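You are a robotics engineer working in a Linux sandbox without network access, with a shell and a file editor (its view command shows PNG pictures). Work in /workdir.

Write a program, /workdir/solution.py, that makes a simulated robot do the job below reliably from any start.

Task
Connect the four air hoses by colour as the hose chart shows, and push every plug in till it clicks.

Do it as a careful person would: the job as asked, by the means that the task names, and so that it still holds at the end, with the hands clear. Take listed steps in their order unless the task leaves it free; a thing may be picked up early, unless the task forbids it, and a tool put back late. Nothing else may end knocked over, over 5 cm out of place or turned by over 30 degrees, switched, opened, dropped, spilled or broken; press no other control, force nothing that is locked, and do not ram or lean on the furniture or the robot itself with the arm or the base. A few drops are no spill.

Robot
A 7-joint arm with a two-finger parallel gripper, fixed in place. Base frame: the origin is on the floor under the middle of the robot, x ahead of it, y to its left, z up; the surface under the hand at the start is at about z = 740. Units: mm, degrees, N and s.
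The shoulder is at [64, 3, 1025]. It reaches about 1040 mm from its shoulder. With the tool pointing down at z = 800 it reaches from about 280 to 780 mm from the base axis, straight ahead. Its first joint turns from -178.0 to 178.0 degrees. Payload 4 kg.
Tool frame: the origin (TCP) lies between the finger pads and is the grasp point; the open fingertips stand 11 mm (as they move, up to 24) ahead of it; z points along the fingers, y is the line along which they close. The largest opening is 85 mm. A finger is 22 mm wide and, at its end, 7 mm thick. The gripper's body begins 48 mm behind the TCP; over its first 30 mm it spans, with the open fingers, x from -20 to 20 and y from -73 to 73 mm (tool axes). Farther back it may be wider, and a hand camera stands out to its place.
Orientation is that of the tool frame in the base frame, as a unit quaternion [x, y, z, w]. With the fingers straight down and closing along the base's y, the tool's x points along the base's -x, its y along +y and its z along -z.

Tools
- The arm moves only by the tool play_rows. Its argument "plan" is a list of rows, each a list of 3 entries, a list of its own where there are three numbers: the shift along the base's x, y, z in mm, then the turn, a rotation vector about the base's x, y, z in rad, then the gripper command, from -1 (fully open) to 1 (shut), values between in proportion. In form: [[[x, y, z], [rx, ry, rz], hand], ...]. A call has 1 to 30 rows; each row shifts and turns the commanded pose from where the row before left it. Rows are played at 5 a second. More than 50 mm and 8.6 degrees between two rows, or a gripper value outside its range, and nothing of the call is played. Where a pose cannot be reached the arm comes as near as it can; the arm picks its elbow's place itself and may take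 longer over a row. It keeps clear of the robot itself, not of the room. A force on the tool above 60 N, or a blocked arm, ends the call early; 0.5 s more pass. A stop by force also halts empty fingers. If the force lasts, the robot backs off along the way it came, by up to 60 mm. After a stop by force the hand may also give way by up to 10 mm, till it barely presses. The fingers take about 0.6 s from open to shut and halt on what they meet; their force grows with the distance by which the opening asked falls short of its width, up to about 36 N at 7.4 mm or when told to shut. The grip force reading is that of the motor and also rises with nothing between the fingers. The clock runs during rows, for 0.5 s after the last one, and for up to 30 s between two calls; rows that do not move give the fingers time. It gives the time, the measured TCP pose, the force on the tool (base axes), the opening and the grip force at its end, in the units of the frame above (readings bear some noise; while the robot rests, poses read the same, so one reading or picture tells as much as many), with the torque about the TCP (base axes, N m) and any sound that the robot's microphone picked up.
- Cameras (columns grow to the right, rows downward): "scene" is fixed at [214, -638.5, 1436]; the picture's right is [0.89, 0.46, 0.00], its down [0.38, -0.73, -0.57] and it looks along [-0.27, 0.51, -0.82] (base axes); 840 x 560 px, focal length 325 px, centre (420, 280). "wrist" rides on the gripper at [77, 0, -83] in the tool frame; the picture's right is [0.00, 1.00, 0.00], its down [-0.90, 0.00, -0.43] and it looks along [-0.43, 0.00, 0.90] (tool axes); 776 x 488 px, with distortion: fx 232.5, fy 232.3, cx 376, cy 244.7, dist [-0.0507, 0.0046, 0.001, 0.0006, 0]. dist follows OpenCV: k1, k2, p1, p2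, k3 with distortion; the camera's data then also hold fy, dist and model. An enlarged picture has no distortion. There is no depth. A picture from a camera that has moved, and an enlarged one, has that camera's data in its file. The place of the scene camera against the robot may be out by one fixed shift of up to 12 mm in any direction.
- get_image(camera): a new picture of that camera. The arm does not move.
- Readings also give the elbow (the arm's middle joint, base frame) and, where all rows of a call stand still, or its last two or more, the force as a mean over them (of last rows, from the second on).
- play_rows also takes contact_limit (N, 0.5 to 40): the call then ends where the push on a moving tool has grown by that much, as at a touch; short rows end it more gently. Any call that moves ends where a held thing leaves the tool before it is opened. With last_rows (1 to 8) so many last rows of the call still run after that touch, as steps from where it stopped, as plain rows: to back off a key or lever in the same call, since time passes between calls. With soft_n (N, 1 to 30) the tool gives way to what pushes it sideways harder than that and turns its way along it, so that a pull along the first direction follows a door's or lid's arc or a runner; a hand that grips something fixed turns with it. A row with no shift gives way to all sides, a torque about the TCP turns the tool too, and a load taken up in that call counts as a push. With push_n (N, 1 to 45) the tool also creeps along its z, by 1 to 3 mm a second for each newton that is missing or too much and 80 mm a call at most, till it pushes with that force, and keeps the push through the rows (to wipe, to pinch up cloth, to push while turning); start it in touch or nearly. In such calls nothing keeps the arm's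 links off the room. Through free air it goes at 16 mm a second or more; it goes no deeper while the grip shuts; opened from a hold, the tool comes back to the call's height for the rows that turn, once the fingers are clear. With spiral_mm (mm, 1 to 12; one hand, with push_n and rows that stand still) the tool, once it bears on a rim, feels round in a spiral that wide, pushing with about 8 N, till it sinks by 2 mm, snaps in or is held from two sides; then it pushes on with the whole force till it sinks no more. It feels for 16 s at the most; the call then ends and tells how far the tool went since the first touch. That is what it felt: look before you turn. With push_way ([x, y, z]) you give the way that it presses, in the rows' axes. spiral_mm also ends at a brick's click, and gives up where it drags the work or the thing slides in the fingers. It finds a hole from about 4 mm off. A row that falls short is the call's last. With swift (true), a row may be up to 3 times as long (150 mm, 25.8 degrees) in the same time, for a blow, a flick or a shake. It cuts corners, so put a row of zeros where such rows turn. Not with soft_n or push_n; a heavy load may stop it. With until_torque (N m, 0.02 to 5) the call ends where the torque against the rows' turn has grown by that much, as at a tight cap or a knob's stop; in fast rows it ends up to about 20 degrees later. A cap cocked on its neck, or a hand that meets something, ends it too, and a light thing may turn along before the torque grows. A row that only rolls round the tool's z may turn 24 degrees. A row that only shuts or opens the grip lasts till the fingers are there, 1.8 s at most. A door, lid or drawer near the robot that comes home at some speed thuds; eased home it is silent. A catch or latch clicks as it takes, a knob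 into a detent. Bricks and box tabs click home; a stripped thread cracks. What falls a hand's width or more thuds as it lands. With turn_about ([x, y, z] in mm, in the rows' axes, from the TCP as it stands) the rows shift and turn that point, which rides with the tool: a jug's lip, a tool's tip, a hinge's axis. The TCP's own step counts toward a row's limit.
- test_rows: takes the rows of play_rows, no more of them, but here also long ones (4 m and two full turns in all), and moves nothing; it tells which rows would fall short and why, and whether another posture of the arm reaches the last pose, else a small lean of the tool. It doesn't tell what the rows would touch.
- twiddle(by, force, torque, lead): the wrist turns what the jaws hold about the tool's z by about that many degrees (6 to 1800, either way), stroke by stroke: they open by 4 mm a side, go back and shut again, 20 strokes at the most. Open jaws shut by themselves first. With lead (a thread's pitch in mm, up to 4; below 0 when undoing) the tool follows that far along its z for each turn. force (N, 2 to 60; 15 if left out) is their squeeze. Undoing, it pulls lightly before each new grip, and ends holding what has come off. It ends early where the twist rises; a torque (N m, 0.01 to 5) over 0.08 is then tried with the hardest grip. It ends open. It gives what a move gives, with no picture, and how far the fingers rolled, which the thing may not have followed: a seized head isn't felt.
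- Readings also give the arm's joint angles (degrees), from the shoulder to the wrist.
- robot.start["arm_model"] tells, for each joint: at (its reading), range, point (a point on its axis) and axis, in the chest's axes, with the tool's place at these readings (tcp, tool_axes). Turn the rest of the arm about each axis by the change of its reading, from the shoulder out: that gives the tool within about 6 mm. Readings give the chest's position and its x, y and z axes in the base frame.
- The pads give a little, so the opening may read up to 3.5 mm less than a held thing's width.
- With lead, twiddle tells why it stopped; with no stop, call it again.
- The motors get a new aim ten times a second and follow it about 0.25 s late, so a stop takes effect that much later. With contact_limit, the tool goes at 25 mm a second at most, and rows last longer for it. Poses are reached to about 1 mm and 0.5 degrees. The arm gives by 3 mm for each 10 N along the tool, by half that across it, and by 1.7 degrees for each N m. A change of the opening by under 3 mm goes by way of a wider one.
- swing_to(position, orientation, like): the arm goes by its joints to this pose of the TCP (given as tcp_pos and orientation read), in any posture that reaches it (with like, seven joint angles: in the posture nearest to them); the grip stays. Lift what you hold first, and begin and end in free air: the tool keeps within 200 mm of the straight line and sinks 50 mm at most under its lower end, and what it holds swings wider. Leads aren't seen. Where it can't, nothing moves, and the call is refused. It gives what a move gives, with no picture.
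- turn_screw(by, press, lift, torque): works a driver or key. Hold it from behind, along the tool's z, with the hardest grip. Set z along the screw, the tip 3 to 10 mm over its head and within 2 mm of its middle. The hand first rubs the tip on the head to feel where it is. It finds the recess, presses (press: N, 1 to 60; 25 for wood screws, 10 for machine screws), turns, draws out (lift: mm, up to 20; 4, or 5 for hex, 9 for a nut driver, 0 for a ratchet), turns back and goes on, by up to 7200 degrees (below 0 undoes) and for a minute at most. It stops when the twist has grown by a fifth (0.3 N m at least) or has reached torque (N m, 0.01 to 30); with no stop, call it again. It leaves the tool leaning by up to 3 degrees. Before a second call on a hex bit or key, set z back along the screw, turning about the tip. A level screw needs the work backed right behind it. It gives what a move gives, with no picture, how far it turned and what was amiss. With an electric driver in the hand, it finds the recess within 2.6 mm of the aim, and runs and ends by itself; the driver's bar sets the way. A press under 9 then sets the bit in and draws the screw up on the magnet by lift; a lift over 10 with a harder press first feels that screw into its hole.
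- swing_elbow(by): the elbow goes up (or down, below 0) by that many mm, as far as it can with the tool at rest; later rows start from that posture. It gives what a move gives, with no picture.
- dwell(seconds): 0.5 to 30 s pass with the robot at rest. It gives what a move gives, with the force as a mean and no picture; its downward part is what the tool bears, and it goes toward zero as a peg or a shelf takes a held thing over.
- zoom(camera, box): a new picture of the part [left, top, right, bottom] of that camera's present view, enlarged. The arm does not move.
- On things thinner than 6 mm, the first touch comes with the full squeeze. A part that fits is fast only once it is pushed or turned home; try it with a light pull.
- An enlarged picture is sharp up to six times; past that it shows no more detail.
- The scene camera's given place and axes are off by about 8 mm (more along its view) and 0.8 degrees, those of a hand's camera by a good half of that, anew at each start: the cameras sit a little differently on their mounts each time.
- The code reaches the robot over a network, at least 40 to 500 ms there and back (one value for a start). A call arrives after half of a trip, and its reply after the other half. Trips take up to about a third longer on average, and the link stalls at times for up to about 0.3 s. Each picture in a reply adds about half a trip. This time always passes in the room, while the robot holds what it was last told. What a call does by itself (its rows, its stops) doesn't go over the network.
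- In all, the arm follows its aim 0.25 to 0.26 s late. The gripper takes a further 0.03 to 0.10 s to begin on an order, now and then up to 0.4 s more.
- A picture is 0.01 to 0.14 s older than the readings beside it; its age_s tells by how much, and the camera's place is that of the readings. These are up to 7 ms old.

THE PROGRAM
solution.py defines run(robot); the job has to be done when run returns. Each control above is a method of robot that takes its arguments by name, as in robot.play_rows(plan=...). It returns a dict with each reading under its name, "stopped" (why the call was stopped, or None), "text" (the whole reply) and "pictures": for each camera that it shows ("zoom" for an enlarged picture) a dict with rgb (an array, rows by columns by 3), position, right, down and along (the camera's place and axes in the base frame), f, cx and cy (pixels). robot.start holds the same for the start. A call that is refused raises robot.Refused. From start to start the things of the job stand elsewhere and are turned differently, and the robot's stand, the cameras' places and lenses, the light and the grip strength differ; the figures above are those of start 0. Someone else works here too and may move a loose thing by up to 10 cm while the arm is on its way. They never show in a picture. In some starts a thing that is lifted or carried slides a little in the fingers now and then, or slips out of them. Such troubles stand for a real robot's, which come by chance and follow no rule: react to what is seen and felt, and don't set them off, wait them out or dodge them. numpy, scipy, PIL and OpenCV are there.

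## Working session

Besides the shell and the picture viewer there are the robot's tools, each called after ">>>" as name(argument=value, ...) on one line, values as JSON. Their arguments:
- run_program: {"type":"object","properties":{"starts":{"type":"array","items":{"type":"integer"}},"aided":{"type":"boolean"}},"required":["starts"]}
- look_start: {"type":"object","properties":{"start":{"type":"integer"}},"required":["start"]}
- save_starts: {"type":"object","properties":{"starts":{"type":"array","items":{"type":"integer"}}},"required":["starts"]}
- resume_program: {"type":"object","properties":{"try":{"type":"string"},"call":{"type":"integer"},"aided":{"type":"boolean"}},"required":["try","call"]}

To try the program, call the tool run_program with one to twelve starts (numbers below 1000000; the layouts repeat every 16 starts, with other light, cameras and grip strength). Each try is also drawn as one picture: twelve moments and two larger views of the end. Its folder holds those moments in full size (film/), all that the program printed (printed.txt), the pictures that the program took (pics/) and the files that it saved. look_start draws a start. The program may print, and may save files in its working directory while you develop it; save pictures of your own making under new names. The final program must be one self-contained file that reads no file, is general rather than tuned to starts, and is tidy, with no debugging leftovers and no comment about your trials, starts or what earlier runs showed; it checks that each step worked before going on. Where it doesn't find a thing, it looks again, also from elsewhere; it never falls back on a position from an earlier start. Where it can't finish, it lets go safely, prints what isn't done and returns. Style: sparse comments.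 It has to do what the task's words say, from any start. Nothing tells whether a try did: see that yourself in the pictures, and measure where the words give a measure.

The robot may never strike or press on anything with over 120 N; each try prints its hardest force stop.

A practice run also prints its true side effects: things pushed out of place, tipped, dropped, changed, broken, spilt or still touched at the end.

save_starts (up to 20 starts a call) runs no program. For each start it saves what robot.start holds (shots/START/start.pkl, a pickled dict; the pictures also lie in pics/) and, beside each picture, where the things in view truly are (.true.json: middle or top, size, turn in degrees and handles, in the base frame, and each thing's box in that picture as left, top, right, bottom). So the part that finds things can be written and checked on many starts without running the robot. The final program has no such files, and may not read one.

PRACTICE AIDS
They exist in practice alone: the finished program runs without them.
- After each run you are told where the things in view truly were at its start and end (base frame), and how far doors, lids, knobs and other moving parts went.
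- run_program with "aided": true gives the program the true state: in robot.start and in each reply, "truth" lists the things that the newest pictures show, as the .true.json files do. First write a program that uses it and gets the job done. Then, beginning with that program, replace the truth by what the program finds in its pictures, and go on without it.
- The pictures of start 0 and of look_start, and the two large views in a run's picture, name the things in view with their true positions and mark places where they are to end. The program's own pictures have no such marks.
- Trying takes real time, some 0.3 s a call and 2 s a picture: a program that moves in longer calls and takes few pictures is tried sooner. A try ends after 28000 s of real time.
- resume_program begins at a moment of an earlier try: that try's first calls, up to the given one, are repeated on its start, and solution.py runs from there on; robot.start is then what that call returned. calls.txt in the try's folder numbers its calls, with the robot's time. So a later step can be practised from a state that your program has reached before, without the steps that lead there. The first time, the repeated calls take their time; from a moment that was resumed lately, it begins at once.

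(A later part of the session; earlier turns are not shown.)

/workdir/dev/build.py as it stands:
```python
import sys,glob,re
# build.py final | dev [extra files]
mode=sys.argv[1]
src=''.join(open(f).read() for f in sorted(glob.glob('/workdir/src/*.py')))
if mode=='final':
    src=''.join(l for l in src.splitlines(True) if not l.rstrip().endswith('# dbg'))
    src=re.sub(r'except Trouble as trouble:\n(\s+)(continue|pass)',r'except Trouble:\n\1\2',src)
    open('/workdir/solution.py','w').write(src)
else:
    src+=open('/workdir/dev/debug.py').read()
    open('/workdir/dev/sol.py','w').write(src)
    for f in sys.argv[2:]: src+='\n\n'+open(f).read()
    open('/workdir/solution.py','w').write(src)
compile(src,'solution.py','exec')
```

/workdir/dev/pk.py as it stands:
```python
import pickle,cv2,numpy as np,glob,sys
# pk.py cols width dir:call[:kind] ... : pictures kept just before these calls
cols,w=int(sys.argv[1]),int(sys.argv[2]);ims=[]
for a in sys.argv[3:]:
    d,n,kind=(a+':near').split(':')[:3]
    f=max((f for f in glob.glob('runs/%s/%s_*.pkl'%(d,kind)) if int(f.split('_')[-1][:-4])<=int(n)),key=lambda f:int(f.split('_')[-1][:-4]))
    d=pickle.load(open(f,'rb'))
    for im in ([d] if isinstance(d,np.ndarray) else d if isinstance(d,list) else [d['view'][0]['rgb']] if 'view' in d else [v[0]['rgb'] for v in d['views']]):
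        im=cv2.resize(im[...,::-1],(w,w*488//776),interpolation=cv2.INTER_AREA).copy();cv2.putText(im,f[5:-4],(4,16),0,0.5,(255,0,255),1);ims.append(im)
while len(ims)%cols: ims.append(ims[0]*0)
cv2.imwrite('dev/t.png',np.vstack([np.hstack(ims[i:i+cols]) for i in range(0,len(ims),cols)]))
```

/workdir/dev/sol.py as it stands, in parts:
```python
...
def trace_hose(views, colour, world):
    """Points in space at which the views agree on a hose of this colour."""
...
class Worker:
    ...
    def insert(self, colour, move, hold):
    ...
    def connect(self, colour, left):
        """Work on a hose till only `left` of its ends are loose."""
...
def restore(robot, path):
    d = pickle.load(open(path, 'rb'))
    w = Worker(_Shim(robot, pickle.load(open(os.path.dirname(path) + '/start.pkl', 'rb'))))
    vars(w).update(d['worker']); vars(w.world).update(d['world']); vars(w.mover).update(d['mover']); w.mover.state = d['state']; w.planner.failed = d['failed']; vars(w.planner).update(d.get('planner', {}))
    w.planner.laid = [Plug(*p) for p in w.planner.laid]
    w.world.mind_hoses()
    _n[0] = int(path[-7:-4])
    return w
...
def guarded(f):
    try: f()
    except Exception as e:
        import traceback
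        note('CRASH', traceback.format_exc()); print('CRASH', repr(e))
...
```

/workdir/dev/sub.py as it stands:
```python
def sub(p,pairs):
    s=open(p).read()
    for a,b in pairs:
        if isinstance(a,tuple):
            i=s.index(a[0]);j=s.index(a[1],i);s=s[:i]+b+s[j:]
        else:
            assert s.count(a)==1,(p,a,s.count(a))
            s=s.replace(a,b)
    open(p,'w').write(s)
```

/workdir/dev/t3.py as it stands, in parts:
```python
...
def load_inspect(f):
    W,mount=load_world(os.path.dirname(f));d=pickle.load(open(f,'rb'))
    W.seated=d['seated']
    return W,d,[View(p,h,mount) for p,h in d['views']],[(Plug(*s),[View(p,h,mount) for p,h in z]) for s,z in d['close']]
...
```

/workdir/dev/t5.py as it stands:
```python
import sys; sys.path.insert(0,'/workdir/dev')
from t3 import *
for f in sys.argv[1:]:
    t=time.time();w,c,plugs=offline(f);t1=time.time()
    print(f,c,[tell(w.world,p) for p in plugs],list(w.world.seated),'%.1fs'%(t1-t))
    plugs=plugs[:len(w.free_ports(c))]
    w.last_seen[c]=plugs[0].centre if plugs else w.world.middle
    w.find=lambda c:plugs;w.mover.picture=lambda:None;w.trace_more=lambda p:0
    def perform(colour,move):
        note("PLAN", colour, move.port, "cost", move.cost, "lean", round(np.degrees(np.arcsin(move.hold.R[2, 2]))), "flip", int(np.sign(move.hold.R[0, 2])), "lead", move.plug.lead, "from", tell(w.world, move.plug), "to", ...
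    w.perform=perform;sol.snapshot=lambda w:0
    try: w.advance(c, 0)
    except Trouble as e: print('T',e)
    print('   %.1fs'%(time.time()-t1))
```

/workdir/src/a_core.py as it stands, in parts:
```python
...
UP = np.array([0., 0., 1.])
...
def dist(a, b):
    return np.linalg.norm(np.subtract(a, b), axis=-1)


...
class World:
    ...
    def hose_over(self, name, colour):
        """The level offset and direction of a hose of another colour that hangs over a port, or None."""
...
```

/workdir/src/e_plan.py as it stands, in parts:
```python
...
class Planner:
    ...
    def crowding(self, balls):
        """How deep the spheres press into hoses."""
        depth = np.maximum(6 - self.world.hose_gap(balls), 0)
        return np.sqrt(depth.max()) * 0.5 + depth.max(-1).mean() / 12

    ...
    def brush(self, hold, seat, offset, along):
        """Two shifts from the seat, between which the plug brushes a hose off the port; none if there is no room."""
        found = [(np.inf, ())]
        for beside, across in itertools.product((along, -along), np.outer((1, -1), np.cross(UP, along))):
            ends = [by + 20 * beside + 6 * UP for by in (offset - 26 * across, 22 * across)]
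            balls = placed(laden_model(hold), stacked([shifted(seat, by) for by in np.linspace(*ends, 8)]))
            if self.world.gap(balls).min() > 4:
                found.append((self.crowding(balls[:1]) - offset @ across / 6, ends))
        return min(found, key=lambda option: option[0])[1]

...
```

```bash
cd /workdir && nproc && cat dev/debug.py | sed -n 1,70p | grep -n -A14 "def restore" ; cat > /tmp/q.py <<'E'
import sys,re; sys.path.insert(0,'/workdir/dev')
from t3 import *
from multiprocessing import Pool
cv2.setNumThreads(1)
def job(a):
    f,c,port,res=a
    W,d,views,close=load_inspect(f);W.traces={k:trace_hose(views,k,W) for k in set(W.seated.values())-{c}}
    o=W.hose_over(port,c)
    if o or 'click' in res: print(f[5:],c,port,o and np.round(dist(o[0],0),1),res,flush=True)
J=[]
for d in sorted(glob.glob('runs/0[23]*_start*')):
    if d[5:8] not in('024','028','031'): continue
    L=open(d+'/log.txt').read().splitlines();last=None
    for i,l in enumerate(L):
        if '] inspect' in l: last=int(l.split(']')[0][1:])
        m=re.search(r'PLAN (red|green|blue|black) ([1-4A-D]) ',l)
        if m:
            res=next((x for x in L[i:] if 'SEATED' in x or 'TROUBLE' in x),'')
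            J.append((d+'/inspect_%03d.pkl'%last,m.group(1),m.group(2),res))
J=[j for j in J if os.path.exists(j[0])];print(len(J))
Pool(4).map(job,J)
E
OMP_NUM_THREADS=1 timeout 500 python3 /tmp/q.py; python3 dev/t5.py runs/031_start133/inspect_334.pkl runs/031_start133/inspect_395.pkl; ls runs/031_start133/snap_3*
```

```text
2
35:def restore(robot, path):
36-    d = pickle.load(open(path, 'rb'))
37-    w = Worker(_Shim(robot, pickle.load(open(os.path.dirname(path) + '/start.pkl', 'rb'))))
38-    vars(w).update(d['worker']); vars(w.world).update(d['world']); vars(w.mover).update(d['mover']); w.mover.state = d['state']; w.planner.failed = d['failed']; vars(w.planner).update(d.get('planner', {}))
39-    w.planner.laid = [Plug(*p) for p in w.planner.laid]
40-    w.world.mind_hoses()
41-    _n[0] = int(path[-7:-4])
42-    return w
43-def tell(world, p):
44-    d = p.centre - world.ports['1']
45-    return '(%.0f,%.0f,%.0f|%.0f,%.0f|%.2f)' % (d @ world.right, d @ world.back, p.centre[2] - world.table, wrap(bearing(p.axis) - bearing(world.right)), np.degrees(np.arcsin(p.axis[2])), p.score)
46-_run = run
47-def guarded(f):
48-    try: f()
49-    except Exception as e:
265
028_start112/inspect_325.pkl blue 1 None [372] TROUBLE the blue plug did not click into port 1
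028_start114/inspect_400.pkl green 3 None [443] TROUBLE the green plug did not click into port 3
028_start114/inspect_562.pkl black 4 None [607] TROUBLE the black plug did not click into port 4
028_start116/inspect_317.pkl blue 1 0.3 [337] SEATED 1
028_start140/inspect_327.pkl blue 1 10.6 [349] SEATED 1
031_start123/inspect_198.pkl red 2 None [237] TROUBLE the red plug did not click into port 2
031_start123/inspect_283.pkl red 2 None [326] TROUBLE the red plug did not click into port 2
031_start119/inspect_371.pkl blue 1 7.4 [394] SEATED 1
031_start113/inspect_481.pkl black 4 0.9 [504] SEATED 4
031_start121/inspect_368.pkl blue 1 0.8 [391] SEATED 1
031_start125/inspect_342.pkl blue 1 7.1 [361] SEATED 1
031_start123/inspect_119.pkl red 2 None [157] TROUBLE the red plug did not click into port 2
031_start156/inspect_428.pkl blue 1 None [474] TROUBLE the blue plug did not click into port 1
031_start133/inspect_334.pkl blue 1 7.0 [382] TROUBLE the blue plug did not click into port 1
031_start133/inspect_395.pkl blue 1 3.8 [440] TROUBLE the blue plug did not click into port 1
031_start133/inspect_453.pkl blue 1 5.5 [498] TROUBLE the blue plug did not click into port 1
runs/031_start133/inspect_334.pkl blue ['(-175,1,7|14,0|0.71)', '(-187,44,7|16,0|0.70)'] ['2', 'A', '3', 'D'] 1.4s
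[0] PLAN blue 1 cost 2.23 lean 55 flip 1 lead 0.0 from (-175,1,7|14,0|0.71) to (-16,-23,90|-180,-0|0.00) easy 173 top 100
   0.5s
runs/031_start133/inspect_395.pkl blue ['(-178,-5,7|41,0|0.67)', '(-167,52,7|4,0|0.63)'] ['2', 'A', '3', 'D'] 1.6s
[0] PLAN blue 1 cost 1.69 lean 55 flip 1 lead 0.0 from (-178,-5,7|41,0|0.67) to (-15,-26,90|-170,-0|0.00) easy 145 top 100
   0.7s
runs/031_start133/snap_320.pkl
runs/031_start133/snap_382.pkl
```

```bash
cd /workdir && python3 dev/pk.py 4 390 028_start112:372:hover 028_start112:372:stuck 028_start114:443:hover 028_start114:443:stuck 028_start114:607:hover 028_start114:607:stuck 031_start156:474:hover 031_start156:474:stuck; for a in 028_start112 028_start114 031_start156; do grep -B8 "did not click" runs/$a/log.txt | sed 's/stopped in row 8: it sank.*measured one/SANK/' | cut -c1-130; done; cat > /tmp/r.py <<'E'
def run(robot):
    def f():
        w = restore(robot, '/workdir/runs/031_start133/snap_320.pkl')
        w.proud = set()
        w.connect('blue', 1)
        w.connect('black', 1)
    guarded(f)
E
python3 dev/build.py dev /tmp/r.py
```

```text
[346] pushed 14 [-5.72  0.99 -9.79] [-4.5 -1.4  7.6] [None] None 16.0
[351] hover [-0.18 -0.01 -0.21]
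[352] touch [ -0.26   0.33 -12.79] [ 0.3 -0.3  0.4]
[353] pushed 14 [-0.55 -2.03 -7.89] [ 1.1 -0.2  2.2] [None] SANK 16.0
[354] pushed 20 [-6.7  -1.58  0.91] [ 3.7 -4.2 15.6] [None] None 14.1
[364] stopped stopped in row 1: the force on the tool changed by as much as was asked; the commanded pose now lies on the row's li
[365] stopped stopped in row 1: the force on the tool changed by as much as was asked; the commanded pose now lies on the row's li
[366] stopped stopped in row 1: the force on the tool changed by as much as was asked; the commanded pose now lies on the row's li
[372] TROUBLE the blue plug did not click into port 1
[408] down [0.57 0.42 0.47] None
[409] width 15.9 [-0.9 -0.1 -0.1]
[419] hover [ 0.33  0.37 -0.18]
[420] touch [  0.5   -0.33 -13.72] [0.3 0.3 0. ]
[421] pushed 14 [ 9.03  1.71 -1.52] [0.2 0.3 0.4] [None] SANK 14.4
[426] hover [-0.37  0.37  0.12]
[427] touch [  0.6   -0.5  -13.52] [0.5 0.4 1.4]
[428] pushed 14 [ 8.11  4.3  -1.92] [-0.5  0.1  1.2] [None] SANK 14.4
[443] TROUBLE the green plug did not click into port 3
--
[579] hover [-0.12 -0.35  0.17]
[580] touch [  0.22  -0.05 -12.87] [ 0.8 -0.4  0.4]
[581] pushed 14 [-5.68 -2.05 -0.17] [-0.1  0.3  1.8] [None] SANK 14.4
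[582] pushed 20 [-5.48 -2.65  0.13] [-3.8  5.7 18.7] [None] None 14.4
[588] hover [-0.52  0.15  0.27]
[589] touch [ -0.98  -0.65 -12.87] [ 0.5 -1.4  0.7]
[590] pushed 14 [-5.78 -1.45 -0.37] [-0.2 -0.4  0.6] [None] SANK 14.4
[591] pushed 20 [-5.78 -2.25  0.03] [-3.6  5.2 19.6] [None] None 14.4
[607] TROUBLE the black plug did not click into port 4
[446] hover [-0.12  0.13 -0.57]
[447] touch [ -0.29  -0.23 -10.23] [-0.8  1.   0.1]
[448] pushed 14 [-2.86  0.75 -3.13] [-0.4  0.4 -0.3] [None] SANK 14.0
[449] pushed 20 [-3.21  0.65 -1.43] [-6.9  6.1 19. ] [None] None 14.0
[454] hover [ 0.08  0.23 -0.17]
[455] touch [  0.21  -0.26 -10.63] [1.1 0.8 1.2]
[456] pushed 14 [-4.8   0.16 -4.83] [0.2 0.2 0.2] [None] SANK 14.0
[457] pushed 20 [-6.    0.12 -3.53] [-5.7  4.2 19.8] [None] None 14.0
[474] TROUBLE the blue plug did not click into port 1
```

View /workdir/dev/t.png

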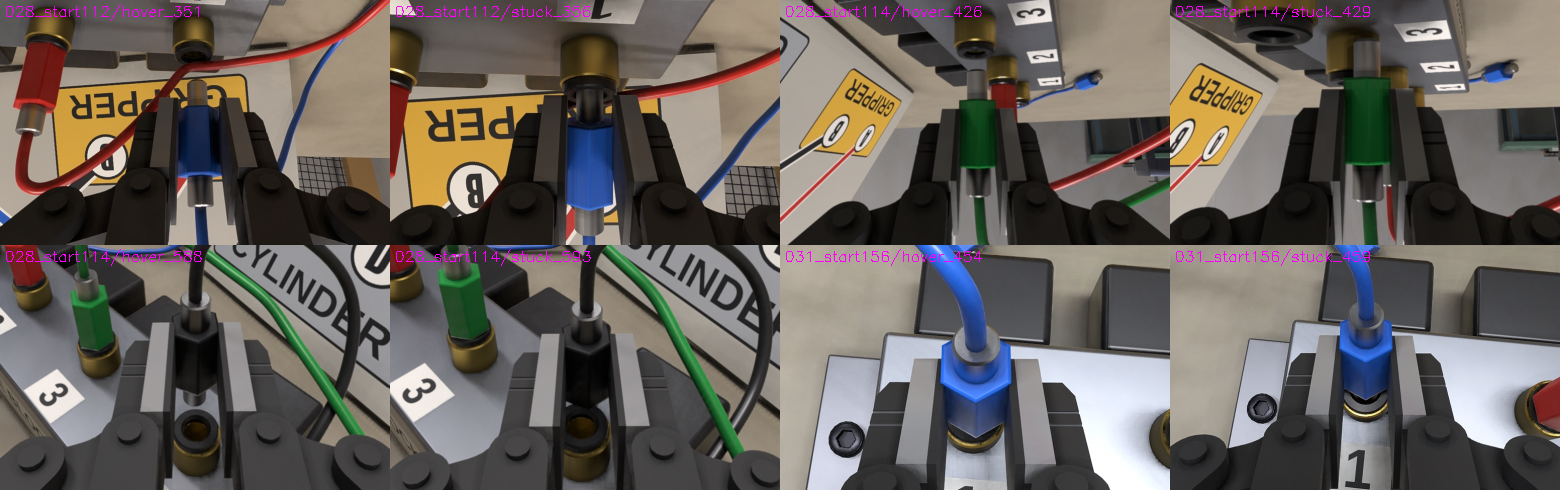

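>>> resume_program(try="031_start133", call=320)

```text
start 133: the program ran to its end; ended at 967 s after 152 calls; force stops 0; side effects: none; picture: runs/035_start133/film.png
truly, at the start (base frame, mm): blue air hose middle [537.0, 265.0, 743.0]; blue hose plug middle [545.0, 144.0, 747.0], turned 91.0 degrees; blue hose plug middle [588.0, 156.0, 747.0], turned 114.0 degrees; red air hose middle [457.0, 209.0, 743.0]; red hose plug middle [391.0, 109.0, 747.0], turned 94.0 degrees; red hose plug middle [432.0, 91.0, 747.0], turned 62.0 degrees; green air hose middle [508.0, -375.0, 743.0]; green hose plug middle [424.0, -302.0, 747.0], turned 70.0 degrees; green hose plug middle [453.0, -260.0, 747.0], turned 105.0 degrees; black air hose middle [482.0, -481.0, 743.0]; black hose plug middle [440.0, -367.0, 747.0], turned 54.0 degrees; black hose plug middle [498.0, -359.0, 747.0], turned -82.0 degrees
truly, at the end (base frame, mm): blue air hose middle [488.0, 19.0, 778.0]; blue hose plug middle [544.0, -30.0, 807.0], turned 90.0 degrees; blue hose plug middle [588.0, 136.0, 747.0], turned 127.0 degrees; red air hose middle [489.0, -22.0, 808.0]; red hose plug middle [384.0, 5.0, 807.0], turned 12.0 degrees; red hose plug middle [544.0, -90.0, 807.0], turned -139.0 degrees; green air hose middle [500.0, -240.0, 821.0]; green hose plug middle [544.0, -150.0, 807.0], turned 171.0 degrees; green hose plug middle [384.0, -240.0, 807.0], turned 151.0 degrees; black air hose middle [534.0, -256.0, 802.0]; black hose plug middle [543.0, -210.0, 807.0], turned 113.0 degrees; black hose plug middle [502.0, -247.0, 752.0], turned -95.0 degrees; hose chart middle [733.0, -226.0, 873.0], turned -104.0 degrees
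```

```bash
cd /workdir && sed 's/stopped in row 8: it sank.*measured one/SANK/;s/{.*//' runs/035_start133/log.txt | cut -c1-170; ls runs/035_start133/{brush,hover}*; python3 dev/pk.py 3 500 $(ls runs/035_start133/{brush,hover}* | sed -E 's#runs/(.*)/(.*)_(.*).pkl#\1:\3:\2#' | sort -t: -k2 -n)
```

```text
[334] inspect blue (-175,1,7|14,0|0.71) (-187,44,7|16,0|0.71) 
[334] PLAN blue 1 cost 2.2 lean 55 flip 1 lead 0.0 from (-175,1,7|14,0|0.77) to (-16,-23,90|-180,-0|0.00) easy 173 top 100
[339] near [-0.    0.47  0.07] 0.46 0.67
[342] down [-0.22 -0.8   0.33] None
[343] width 16.0 [-0.6 -0.2 -0.2]
[353] BRUSH [0.93 0.45 0.12] None
[358] hover [-0.2  -0.19 -0.18]
[359] touch [-0.09  0.2  -7.32] [ 0.9 -0.4 -2.4]
[360] pushed 14 [-0.19 -0.    0.58] [-0.3 -0.6  1.2] ['snap'] SANK 16.0
[361] pushed 20 [0.01 0.4  1.08] [-4.5  1.6 19.8] [None] None 16.0
[362] SEATED 1
[375] inspect black (321,-159,7|-99,0|0.65) 
[397] inspect black (321,-159,7|-99,0|0.65) (159,-163,41|-93,-11|0.36) (221,-192,7|-91,0|0.26) (189,53,23|-1,2|0.31) (59,-156,7|83,0|0.38) 
[397] PLAN black None cost 0.49 lean 0 flip 1 lead 0.0 from (321,-159,7|-99,0|0.71) to (359,-220,17|-90,0|0.00) easy 9 top 30
[402] near [-0.    0.34 -1.45] 0.43 0.63
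[404] down [ 0.02 -0.4  -0.09] None
[405] width 15.9 [-0.5  0.8  0.6]
[427] inspect black (357,-221,7|-88,0|0.63) (471,-393,17|130,-54|0.19) (441,-409,10|134,-35|0.18) 
[448] inspect black (358,-221,7|-88,0|0.66) (158,-151,35|97,5|0.33) (58,-180,7|-92,0|0.43) (60,-155,7|78,0|0.38) (31,-243,11|2,-29|0.37) 
[448] PLAN black 4 cost 1.64 lean 55 flip 1 lead 0.0 from (358,-221,7|-88,0|0.72) to (180,0,90|-10,-0|0.00) easy 80 top 135
[453] near [ 0.    1.1  -0.24] 0.99 0.65
[456] down [ 0.15 -0.46 -0.27] None
[457] width 16.0 [0.5 0.4 0.8]
[465] hover [-0.58  0.2  -0.01]
[466] touch [-0.15 -0.8  -6.19] [ 1.  -0.2 -2.9]
[467] pushed 14 [2.63 1.14 1.41] [0.6 0.4 0.4] ['snap'] SANK 14.1
[468] pushed 20 [2.99 0.88 1.81] [-5.1  1.2 19.9] [None] None 14.1
[469] SEATED 4
runs/035_start133/brush_352.pkl
runs/035_start133/brush_354.pkl
runs/035_start133/hover_358.pkl
runs/035_start133/hover_465.pkl
```

View /workdir/dev/t.png

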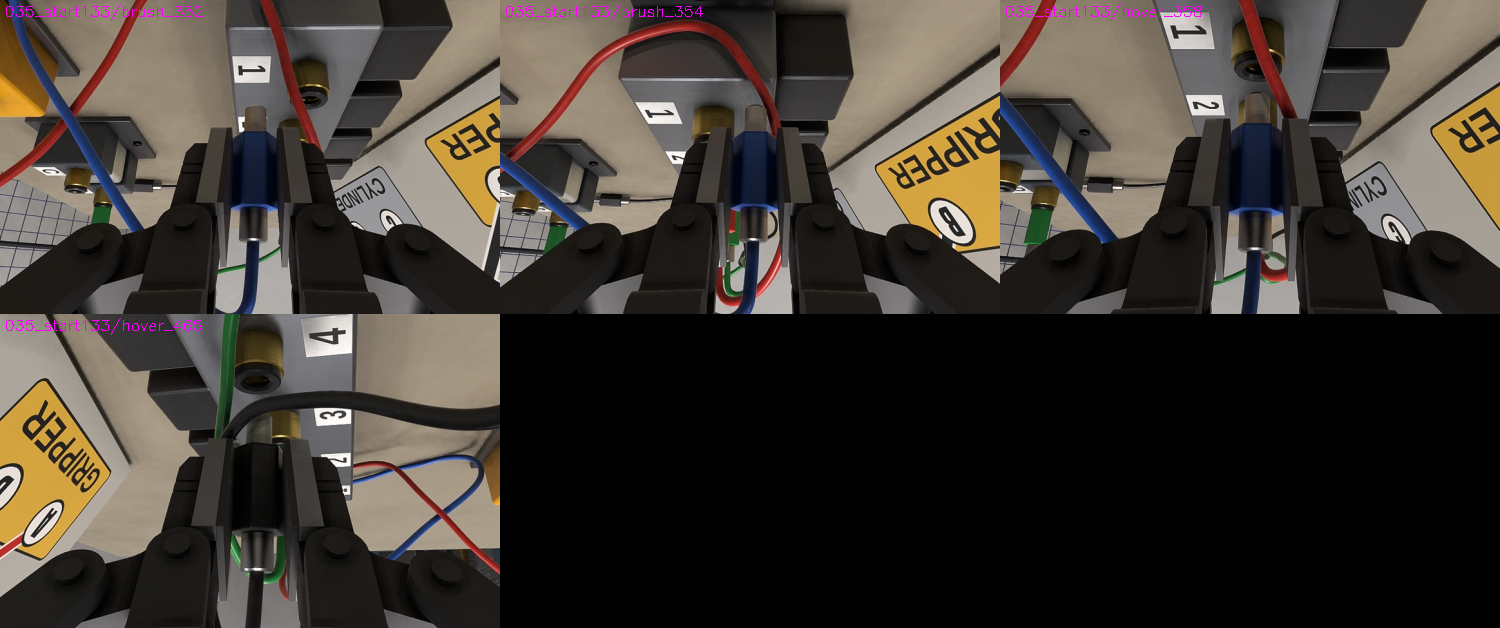

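```bash
cd /workdir && python3 - <<'E'
import sys; sys.path.insert(0,'dev')
from sub import sub
sub('src/e_plan.py',[
('''        found = [(np.inf, ())]
        for beside, across in itertools.product((along, -along), np.outer((1, -1), np.cross(UP, along))):
            ends = [by + 20 * beside + 6 * UP for by in (offset - 26 * across, 22 * across)]
''','''        found, square = [(np.inf, ())], np.cross(UP, along)
        for beside, across, far in itertools.product((along, -along), (square, -square), (40, 22)):
            ends = [by + 20 * beside + 6 * UP for by in (offset - 26 * across, far * across)]
'''),
('self.crowding(balls[:1]) - offset @ across / 6, ends','self.crowding(balls[:1]) - offset @ across / 6 - far / 20, ends'),
])
E
python3 dev/build.py dev && python3 dev/t5.py runs/031_start133/inspect_453.pkl runs/031_start113/inspect_481.pkl runs/031_start121/inspect_368.pkl && df -h /workdir | tail -1
```

```text
runs/031_start133/inspect_453.pkl blue ['(-180,-6,7|50,0|0.60)', '(-149,58,7|9,0|0.64)'] ['2', 'A', '3', 'D'] 1.3s
[0] PLAN blue 1 cost 4.26 lean 55 flip 1 lead 0.0 from (-180,-6,7|50,0|0.60) to (22,-18,90|-170,-0|0.00) easy 137 top 100
   0.8s
runs/031_start113/inspect_481.pkl black ['(297,-109,7|150,0|0.65)', '(319,-75,7|154,0|0.67)'] ['2', 'A', '3', 'D', '1'] 1.3s
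[0] PLAN black 4 cost 3.46 lean 35 flip 1 lead 0.0 from (297,-109,7|150,0|0.65) to (213,-5,90|-45,-0|0.00) easy -157 top 100
   0.6s
runs/031_start121/inspect_368.pkl blue ['(-165,-82,7|9,0|0.68)', '(-175,-40,7|12,0|0.67)'] ['2', 'A', '3', 'D'] 1.2s
[0] PLAN blue 1 cost 3.28 lean 55 flip 1 lead 0.0 from (-165,-82,7|9,0|0.68) to (-22,23,90|-175,-0|0.00) easy 177 top 100
   0.6s
/dev/vda        252G   18G   64G  22% /
```

>>> run_program(starts=[160,161,162,163,164,165,171,172,173,174,175,169])

```text
start 160: the program ran to its end; ended at 1098 s after 534 calls; force stops 0; side effects: none; picture: runs/036_start160/film.png
truly, at the start (base frame, mm): blue air hose middle [580.0, -82.0, 743.0]; blue hose plug middle [516.0, -185.0, 747.0], turned 56.0 degrees; blue hose plug middle [558.0, -201.0, 747.0], turned 77.0 degrees; red air hose middle [586.0, -14.0, 744.0]; red hose plug middle [480.0, -72.0, 747.0], turned 113.0 degrees; red hose plug middle [509.0, -107.0, 747.0], turned -156.0 degrees; green air hose middle [99.0, -559.0, 743.0]; green hose plug middle [89.0, -439.0, 747.0], turned 92.0 degrees; green hose plug middle [133.0, -444.0, 747.0], turned 29.0 degrees; black air hose middle [150.0, -646.0, 752.0]; black hose plug middle [185.0, -531.0, 747.0], turned 160.0 degrees; black hose plug middle [217.0, -548.0, 747.0], turned 151.0 degrees
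truly, at the end (base frame, mm): blue air hose middle [413.0, -341.0, 851.0]; blue hose plug middle [505.0, -335.0, 807.0], turned 81.0 degrees; blue hose plug middle [285.0, -329.0, 807.0], turned -149.0 degrees; red air hose middle [493.0, -286.0, 820.0]; red hose plug middle [416.0, -197.0, 807.0], turned 34.0 degrees; red hose plug middle [462.0, -378.0, 807.0], turned 170.0 degrees; green air hose middle [346.0, -441.0, 817.0]; green hose plug middle [243.0, -371.0, 807.0], turned 71.0 degrees; green hose plug middle [420.0, -420.0, 807.0], turned 21.0 degrees; black air hose middle [418.0, -348.0, 861.0]; black hose plug middle [374.0, -240.0, 807.0], turned 81.0 degrees; black hose plug middle [378.0, -462.0, 807.0], turned -19.0 degrees
Pressing the plug in port C again.

start 161: the program ran to its end; ended at 1325 s after 617 calls; force stops 0; side effects: none; picture: runs/036_start161/film.png
truly, at the start (base frame, mm): blue air hose middle [546.0, -340.0, 743.0]; blue hose plug middle [431.0, -376.0, 747.0], turned 28.0 degrees; blue hose plug middle [452.0, -416.0, 747.0], turned 28.0 degrees; red air hose middle [513.0, -196.0, 743.0]; red hose plug middle [464.0, -305.0, 747.0], turned 112.0 degrees; red hose plug middle [497.0, -315.0, 747.0], turned 58.0 degrees; green air hose middle [248.0, -724.0, 743.0]; green hose plug middle [248.0, -604.0, 747.0], turned -1.0 degrees; green hose plug middle [292.0, -612.0, 747.0], turned -100.0 degrees; black air hose middle [76.0, -696.0, 743.0]; black hose plug middle [184.0, -644.0, 747.0], turned -50.0 degrees; black hose plug middle [195.0, -688.0, 747.0], turned 80.0 degrees
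truly, at the end (base frame, mm): blue air hose middle [390.0, -505.0, 831.0]; blue hose plug middle [470.0, -512.0, 807.0], turned 49.0 degrees; blue hose plug middle [250.0, -505.0, 807.0], turned -166.0 degrees; red air hose middle [348.0, -486.0, 834.0]; red hose plug middle [427.0, -554.0, 807.0], turned 35.0 degrees; red hose plug middle [381.0, -375.0, 808.0], turned 139.0 degrees; green air hose middle [305.0, -611.0, 819.0]; green hose plug middle [384.0, -597.0, 808.0], turned 9.0 degrees; green hose plug middle [208.0, -547.0, 807.0], turned -18.0 degrees; black air hose middle [400.0, -521.0, 854.0]; black hose plug middle [342.0, -639.0, 807.0], turned 13.0 degrees; black hose plug middle [339.0, -417.0, 807.0], turned -20.0 degrees
Setback: the blue end was held up on its way
Setback: a hose lies right beside the green plug

start 162: the program ran to its end; ended at 1240 s after 597 calls; force stops 0; side effects: none; picture: runs/036_start162/film.png
truly, at the start (base frame, mm): blue air hose middle [652.0, -292.0, 743.0]; blue hose plug middle [531.0, -297.0, 747.0], turned 14.0 degrees; blue hose plug middle [542.0, -341.0, 747.0], turned 13.0 degrees; red air hose middle [521.0, -185.0, 743.0]; red hose plug middle [416.0, -244.0, 747.0], turned 66.0 degrees; red hose plug middle [445.0, -279.0, 747.0], turned 34.0 degrees; green air hose middle [81.0, -565.0, 743.0]; green hose plug middle [110.0, -448.0, 747.0], turned 64.0 degrees; green hose plug middle [151.0, -466.0, 747.0], turned 31.0 degrees; black air hose middle [196.0, -708.0, 743.0]; black hose plug middle [247.0, -599.0, 747.0], turned 52.0 degrees; black hose plug middle [284.0, -626.0, 747.0], turned 20.0 degrees
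truly, at the end (base frame, mm): blue air hose middle [358.0, -471.0, 850.0]; blue hose plug middle [469.0, -441.0, 807.0], turned 52.0 degrees; blue hose plug middle [250.0, -434.0, 807.0], turned -150.0 degrees; red air hose middle [353.0, -415.0, 818.0]; red hose plug middle [427.0, -484.0, 807.0], turned 30.0 degrees; red hose plug middle [381.0, -304.0, 807.0], turned 141.0 degrees; green air hose middle [322.0, -443.0, 840.0]; green hose plug middle [385.0, -526.0, 807.0], turned 43.0 degrees; green hose plug middle [208.0, -477.0, 807.0], turned -49.0 degrees; black air hose middle [332.0, -461.0, 858.0]; black hose plug middle [342.0, -568.0, 807.0], turned 24.0 degrees; black hose plug middle [339.0, -346.0, 807.0], turned 23.0 degrees
Setback: the fingers met something beside the plug

start 163: the program ran to its end; ended at 1269 s after 567 calls; force stops 0; side effects: none; picture: runs/036_start163/film.png
truly, at the start (base frame, mm): blue air hose middle [711.0, -323.0, 743.0]; blue hose plug middle [596.0, -355.0, 747.0], turned 27.0 degrees; blue hose plug middle [615.0, -396.0, 747.0], turned 27.0 degrees; red air hose middle [598.0, -222.0, 743.0]; red hose plug middle [495.0, -284.0, 747.0], turned 67.0 degrees; red hose plug middle [525.0, -317.0, 747.0], turned 39.0 degrees; green air hose middle [22.0, -701.0, 743.0]; green hose plug middle [127.0, -642.0, 747.0], turned 17.0 degrees; green hose plug middle [141.0, -685.0, 747.0], turned -16.0 degrees; black air hose middle [70.0, -550.0, 743.0]; black hose plug middle [182.0, -505.0, 747.0], turned 9.0 degrees; black hose plug middle [191.0, -549.0, 747.0], turned -23.0 degrees
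truly, at the end (base frame, mm): blue air hose middle [387.0, -517.0, 851.0]; blue hose plug middle [286.0, -470.0, 807.0], turned -11.0 degrees; blue hose plug middle [505.0, -477.0, 807.0], turned 69.0 degrees; red air hose middle [495.0, -427.0, 825.0]; red hose plug middle [416.0, -339.0, 807.0], turned 30.0 degrees; red hose plug middle [463.0, -519.0, 807.0], turned 173.0 degrees; green air hose middle [355.0, -474.0, 834.0]; green hose plug middle [420.0, -562.0, 807.0], turned 24.0 degrees; green hose plug middle [243.0, -512.0, 807.0], turned 9.0 degrees; black air hose middle [347.0, -504.0, 859.0]; black hose plug middle [374.0, -381.0, 807.0], turned 76.0 degrees; black hose plug middle [378.0, -604.0, 807.0], turned -49.0 degrees
Setback: the blue plug did not click into port C

start 164: the program ran to its end; ended at 1141 s after 550 calls; force stops 0; side effects: none; picture: runs/036_start164/film.png
truly, at the start (base frame, mm): blue air hose middle [690.0, -382.0, 743.0]; blue hose plug middle [570.0, -388.0, 747.0], turned 14.0 degrees; blue hose plug middle [580.0, -432.0, 747.0], turned 14.0 degrees; red air hose middle [561.0, -297.0, 743.0]; red hose plug middle [441.0, -306.0, 747.0], turned 41.0 degrees; red hose plug middle [453.0, -349.0, 747.0], turned 13.0 degrees; green air hose middle [-41.0, -688.0, 743.0]; green hose plug middle [39.0, -598.0, 747.0], turned 36.0 degrees; green hose plug middle [66.0, -634.0, 747.0], turned 3.0 degrees; black air hose middle [175.0, -708.0, 743.0]; black hose plug middle [177.0, -588.0, 747.0], turned 76.0 degrees; black hose plug middle [221.0, -597.0, 747.0], turned 44.0 degrees
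truly, at the end (base frame, mm): blue air hose middle [351.0, -448.0, 823.0]; blue hose plug middle [434.0, -477.0, 807.0], turned 72.0 degrees; blue hose plug middle [215.0, -469.0, 807.0], turned -88.0 degrees; red air hose middle [418.0, -426.0, 820.0]; red hose plug middle [346.0, -339.0, 807.0], turned 10.0 degrees; red hose plug middle [392.0, -519.0, 807.0], turned -163.0 degrees; green air hose middle [266.0, -590.0, 817.0]; green hose plug middle [173.0, -512.0, 807.0], turned 55.0 degrees; green hose plug middle [349.0, -562.0, 807.0], turned -41.0 degrees; black air hose middle [266.0, -505.0, 856.0]; black hose plug middle [304.0, -381.0, 807.0], turned 31.0 degrees; black hose plug middle [307.0, -604.0, 807.0], turned -52.0 degrees; hose chart middle [467.0, -748.0, 873.0], turned -148.0 degrees

start 165: the program ran to its end; ended at 1533 s after 712 calls; force stops 0; side effects: none; picture: runs/036_start165/film.png
truly, at the start (base frame, mm): blue air hose middle [537.0, 265.0, 743.0]; blue hose plug middle [545.0, 144.0, 747.0], turned 91.0 degrees; blue hose plug middle [588.0, 156.0, 747.0], turned 114.0 degrees; red air hose middle [457.0, 209.0, 743.0]; red hose plug middle [391.0, 109.0, 747.0], turned 94.0 degrees; red hose plug middle [432.0, 91.0, 747.0], turned 62.0 degrees; green air hose middle [508.0, -375.0, 743.0]; green hose plug middle [424.0, -302.0, 747.0], turned 70.0 degrees; green hose plug middle [453.0, -260.0, 747.0], turned 105.0 degrees; black air hose middle [482.0, -481.0, 743.0]; black hose plug middle [440.0, -367.0, 747.0], turned 54.0 degrees; black hose plug middle [498.0, -359.0, 747.0], turned -82.0 degrees; hose chart middle [733.0, -226.0, 873.0], turned -104.0 degrees
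truly, at the end (base frame, mm): blue air hose middle [475.0, -123.0, 815.0]; blue hose plug middle [544.0, -30.0, 807.0], turned 88.0 degrees; blue hose plug middle [384.0, -181.0, 807.0], turned -30.0 degrees; red air hose middle [477.0, -25.0, 808.0]; red hose plug middle [384.0, 5.0, 807.0], turned 40.0 degrees; red hose plug middle [544.0, -90.0, 807.0], turned -124.0 degrees; green air hose middle [459.0, -165.0, 838.0]; green hose plug middle [544.0, -150.0, 807.0], turned 108.0 degrees; green hose plug middle [384.0, -240.0, 807.0], turned 74.0 degrees; black air hose middle [469.0, -149.0, 830.0]; black hose plug middle [544.0, -210.0, 807.0], turned 85.0 degrees; black hose plug middle [384.0, -55.0, 807.0], turned -19.0 degrees; hose chart middle [733.0, -226.0, 873.0], turned -104.0 degrees
Pressing the plug in port 3 again.

start 171: the program ran to its end; ended at 1236 s after 585 calls; force stops 0; side effects: none; picture: runs/036_start171/film.png
truly, at the start (base frame, mm): blue air hose middle [708.0, -149.0, 743.0]; blue hose plug middle [620.0, -231.0, 747.0], turned 55.0 degrees; blue hose plug middle [656.0, -258.0, 747.0], turned 54.0 degrees; red air hose middle [657.0, -57.0, 743.0]; red hose plug middle [577.0, -147.0, 747.0], turned 85.0 degrees; red hose plug middle [616.0, -170.0, 747.0], turned 57.0 degrees; green air hose middle [150.0, -504.0, 743.0]; green hose plug middle [256.0, -447.0, 747.0], turned 15.0 degrees; green hose plug middle [270.0, -490.0, 747.0], turned -17.0 degrees; black air hose middle [200.0, -629.0, 743.0]; black hose plug middle [307.0, -575.0, 747.0], turned 14.0 degrees; black hose plug middle [320.0, -618.0, 747.0], turned -19.0 degrees
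truly, at the end (base frame, mm): blue air hose middle [499.0, -413.0, 853.0]; blue hose plug middle [392.0, -363.0, 807.0], turned 39.0 degrees; blue hose plug middle [611.0, -371.0, 807.0], turned 89.0 degrees; red air hose middle [488.0, -347.0, 842.0]; red hose plug middle [568.0, -413.0, 807.0], turned 56.0 degrees; red hose plug middle [523.0, -233.0, 807.0], turned 141.0 degrees; green air hose middle [451.0, -485.0, 823.0]; green hose plug middle [349.0, -406.0, 807.0], turned 1.0 degrees; green hose plug middle [526.0, -455.0, 807.0], turned 19.0 degrees; black air hose middle [535.0, -383.0, 856.0]; black hose plug middle [484.0, -498.0, 807.0], turned 34.0 degrees; black hose plug middle [479.0, -275.0, 807.0], turned -81.0 degrees; hose chart middle [596.0, -679.0, 873.0], turned -145.0 degrees
Setback: the black end slipped in the fingers
Pressing the plug in port 4 again.

start 172: the program ran to its end; ended at 1206 s after 611 calls; force stops 0; side effects: none; picture: runs/036_start172/film.png
truly, at the start (base frame, mm): blue air hose middle [872.0, -208.0, 743.0]; blue hose plug middle [772.0, -274.0, 747.0], turned 46.0 degrees; blue hose plug middle [804.0, -307.0, 747.0], turned 45.0 degrees; red air hose middle [749.0, -59.0, 743.0]; red hose plug middle [669.0, -150.0, 747.0], turned 85.0 degrees; red hose plug middle [708.0, -172.0, 747.0], turned 57.0 degrees; green air hose middle [209.0, -551.0, 743.0]; green hose plug middle [239.0, -435.0, 747.0], turned 63.0 degrees; green hose plug middle [280.0, -454.0, 747.0], turned 30.0 degrees; black air hose middle [288.0, -724.0, 743.0]; black hose plug middle [360.0, -628.0, 747.0], turned 40.0 degrees; black hose plug middle [390.0, -661.0, 747.0], turned 8.0 degrees
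truly, at the end (base frame, mm): blue air hose middle [559.0, -395.0, 829.0]; blue hose plug middle [647.0, -406.0, 807.0], turned 103.0 degrees; blue hose plug middle [427.0, -399.0, 807.0], turned 170.0 degrees; red air hose middle [525.0, -382.0, 833.0]; red hose plug middle [604.0, -448.0, 807.0], turned 69.0 degrees; red hose plug middle [558.0, -268.0, 807.0], turned 150.0 degrees; green air hose middle [484.0, -514.0, 813.0]; green hose plug middle [385.0, -441.0, 807.0], turned 50.0 degrees; green hose plug middle [562.0, -491.0, 807.0], turned 10.0 degrees; black air hose middle [576.0, -417.0, 848.0]; black hose plug middle [519.0, -533.0, 807.0], turned 21.0 degrees; black hose plug middle [516.0, -310.0, 807.0], turned -51.0 degrees; hose chart middle [689.0, -636.0, 873.0], turned -137.0 degrees
Pressing the plug in port 1 again.

start 173: the program ran to its end; ended at 1340 s after 646 calls; force stops 0; side effects: none; picture: runs/036_start173/film.png
truly, at the start (base frame, mm): blue air hose middle [787.0, -276.0, 743.0]; blue hose plug middle [673.0, -313.0, 747.0], turned 30.0 degrees; blue hose plug middle [694.0, -352.0, 747.0], turned 29.0 degrees; red air hose middle [559.0, -110.0, 743.0]; red hose plug middle [448.0, -156.0, 747.0], turned 59.0 degrees; red hose plug middle [473.0, -194.0, 747.0], turned 31.0 degrees; green air hose middle [30.0, -568.0, 743.0]; green hose plug middle [121.0, -490.0, 747.0], turned 28.0 degrees; green hose plug middle [144.0, -529.0, 747.0], turned -5.0 degrees; black air hose middle [276.0, -719.0, 743.0]; black hose plug middle [337.0, -615.0, 747.0], turned 47.0 degrees; black hose plug middle [371.0, -645.0, 747.0], turned 14.0 degrees
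truly, at the end (base frame, mm): blue air hose middle [451.0, -423.0, 812.0]; blue hose plug middle [540.0, -441.0, 807.0], turned 67.0 degrees; blue hose plug middle [321.0, -435.0, 807.0], turned -119.0 degrees; red air hose middle [521.0, -397.0, 817.0]; red hose plug middle [452.0, -303.0, 807.0], turned -1.0 degrees; red hose plug middle [498.0, -484.0, 807.0], turned 143.0 degrees; green air hose middle [370.0, -557.0, 822.0]; green hose plug middle [279.0, -477.0, 807.0], turned 40.0 degrees; green hose plug middle [456.0, -527.0, 807.0], turned -40.0 degrees; black air hose middle [406.0, -482.0, 818.0]; black hose plug middle [410.0, -346.0, 807.0], turned 52.0 degrees; black hose plug middle [413.0, -569.0, 807.0], turned 97.0 degrees
Setback: the red end slipped in the fingers

start 174: the program ran to its end; ended at 1274 s after 585 calls; force stops 0; side effects: none; picture: runs/036_start174/film.png
truly, at the start (base frame, mm): blue air hose middle [809.0, -407.0, 743.0]; blue hose plug middle [689.0, -406.0, 747.0], turned 12.0 degrees; blue hose plug middle [697.0, -450.0, 747.0], turned 11.0 degrees; red air hose middle [728.0, -212.0, 743.0]; red hose plug middle [608.0, -206.0, 747.0], turned 33.0 degrees; red hose plug middle [614.0, -250.0, 747.0], turned 5.0 degrees; green air hose middle [78.0, -586.0, 743.0]; green hose plug middle [181.0, -525.0, 747.0], turned -7.0 degrees; green hose plug middle [197.0, -567.0, 747.0], turned -18.0 degrees; black air hose middle [259.0, -737.0, 743.0]; black hose plug middle [285.0, -619.0, 747.0], turned 65.0 degrees; black hose plug middle [326.0, -637.0, 747.0], turned 32.0 degrees
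truly, at the end (base frame, mm): blue air hose middle [464.0, -518.0, 856.0]; blue hose plug middle [357.0, -470.0, 807.0], turned 20.0 degrees; blue hose plug middle [575.0, -477.0, 807.0], turned 8.0 degrees; red air hose middle [457.0, -451.0, 831.0]; red hose plug middle [533.0, -519.0, 807.0], turned 58.0 degrees; red hose plug middle [487.0, -339.0, 807.0], turned 149.0 degrees; green air hose middle [427.0, -482.0, 842.0]; green hose plug middle [491.0, -562.0, 807.0], turned 34.0 degrees; green hose plug middle [314.0, -512.0, 807.0], turned -80.0 degrees; black air hose middle [438.0, -521.0, 843.0]; black hose plug middle [448.0, -604.0, 807.0], turned 21.0 degrees; black hose plug middle [445.0, -381.0, 807.0], turned -129.0 degrees
Setback: the fingers met something beside the plug
Setback: the fingers met something beside the plug
Setback: the blue end slipped in the fingers

start 175: the program ran to its end; ended at 1433 s after 719 calls; force stops 0; side effects: none; picture: runs/036_start175/film.png
truly, at the start (base frame, mm): blue air hose middle [713.0, -291.0, 743.0]; blue hose plug middle [593.0, -296.0, 747.0], turned 14.0 degrees; blue hose plug middle [603.0, -340.0, 747.0], turned 13.0 degrees; red air hose middle [532.0, -104.0, 743.0]; red hose plug middle [447.0, -189.0, 747.0], turned 81.0 degrees; red hose plug middle [484.0, -214.0, 747.0], turned 53.0 degrees; green air hose middle [224.0, -645.0, 744.0]; green hose plug middle [221.0, -525.0, 747.0], turned 154.0 degrees; green hose plug middle [265.0, -532.0, 747.0], turned 174.0 degrees; black air hose middle [257.0, -717.0, 744.0]; black hose plug middle [363.0, -660.0, 747.0], turned -150.0 degrees; black hose plug middle [377.0, -703.0, 747.0], turned 24.0 degrees
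truly, at the end (base frame, mm): blue air hose middle [423.0, -494.0, 845.0]; blue hose plug middle [540.0, -441.0, 807.0], turned 52.0 degrees; blue hose plug middle [321.0, -434.0, 807.0], turned -171.0 degrees; red air hose middle [420.0, -417.0, 826.0]; red hose plug middle [498.0, -484.0, 807.0], turned 31.0 degrees; red hose plug middle [452.0, -304.0, 807.0], turned 128.0 degrees; green air hose middle [374.0, -554.0, 811.0]; green hose plug middle [279.0, -476.0, 807.0], turned 39.0 degrees; green hose plug middle [455.0, -526.0, 807.0], turned 8.0 degrees; black air hose middle [396.0, -467.0, 829.0]; black hose plug middle [413.0, -568.0, 807.0], turned -97.0 degrees; black hose plug middle [410.0, -346.0, 807.0], turned -46.0 degrees
Setback: the blue end slipped in the fingers
Setback: the black end was held up on its way
Pressing the plug in port D again.

start 169: the program ran to its end; ended at 3499 s after 1605 calls; force stops 0; side effects: none; picture: runs/036_start169/film.png
truly, at the start (base frame, mm): blue air hose middle [679.0, -107.0, 743.0]; blue hose plug middle [597.0, -195.0, 747.0], turned 59.0 degrees; blue hose plug middle [635.0, -219.0, 747.0], turned 58.0 degrees; red air hose middle [573.0, -147.0, 743.0]; red hose plug middle [522.0, -252.0, 747.0], turned 80.0 degrees; red hose plug middle [563.0, -270.0, 747.0], turned 96.0 degrees; green air hose middle [31.0, -493.0, 743.0]; green hose plug middle [141.0, -443.0, 747.0], turned -24.0 degrees; green hose plug middle [151.0, -487.0, 747.0], turned -30.0 degrees; black air hose middle [159.0, -669.0, 743.0]; black hose plug middle [246.0, -586.0, 747.0], turned 31.0 degrees; black hose plug middle [270.0, -624.0, 747.0], turned -2.0 degrees
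truly, at the end (base frame, mm): blue air hose middle [417.0, -425.0, 849.0]; blue hose plug middle [540.0, -370.0, 807.0], turned 59.0 degrees; blue hose plug middle [322.0, -363.0, 807.0], turned 95.0 degrees; red air hose middle [527.0, -311.0, 821.0]; red hose plug middle [453.0, -233.0, 808.0], turned 40.0 degrees; red hose plug middle [498.0, -413.0, 807.0], turned -172.0 degrees; green air hose middle [377.0, -476.0, 812.0]; green hose plug middle [279.0, -406.0, 807.0], turned 62.0 degrees; green hose plug middle [455.0, -456.0, 807.0], turned -41.0 degrees; black air hose middle [314.0, -473.0, 779.0]; black hose plug middle [412.0, -498.0, 807.0], turned 34.0 degrees; black hose plug middle [323.0, -598.0, 749.0], turned 8.0 degrees
Setback: the blue end was held up on its way
Setback: the black end was held up on its way
Setback: the black end was held up on its way
Setback: the black end was held up on its way
Setback: the black end was held up on its way
Setback: the black end was held up on its way
Setback: the black end was held up on its way
Setback: the black end was held up on its way
Setback: the black end was held up on its way
Setback: the black end was held up on its way
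Setback: the black end was held up on its way
Setback: the black end was held up on its way
Setback: the black end was held up on its way
Setback: the black end was held up on its way
Setback: the black end was held up on its way
Setback: the black end was held up on its way
Setback: the black end was held up on its way
Setback: the black end was held up on its way
Setback: the black end was held up on its way
Setback: the black end was held up on its way
Setback: the black end was held up on its way
Setback: the black end was held up on its way
Setback: the black end was held up on its way
Setback: the black end was held up on its way
Setback: the black end was held up on its way
Setback: the black end was held up on its way
Setback: the black end was held up on its way
Setback: the black end was held up on its way
Setback: the black end was held up on its way
Setback: the black end was held up on its way
Setback: the black end was held up on its way
Setback: the black end was held up on its way
Setback: the black end was held up on its way
Setback: the black end was held up on its way
Setback: the black end was held up on its way
Setback: the black end was held up on its way
Setback: the black end was held up on its way
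Pressing the plug in port 4 again.
Not done: the black hose is not plugged into port B.
```

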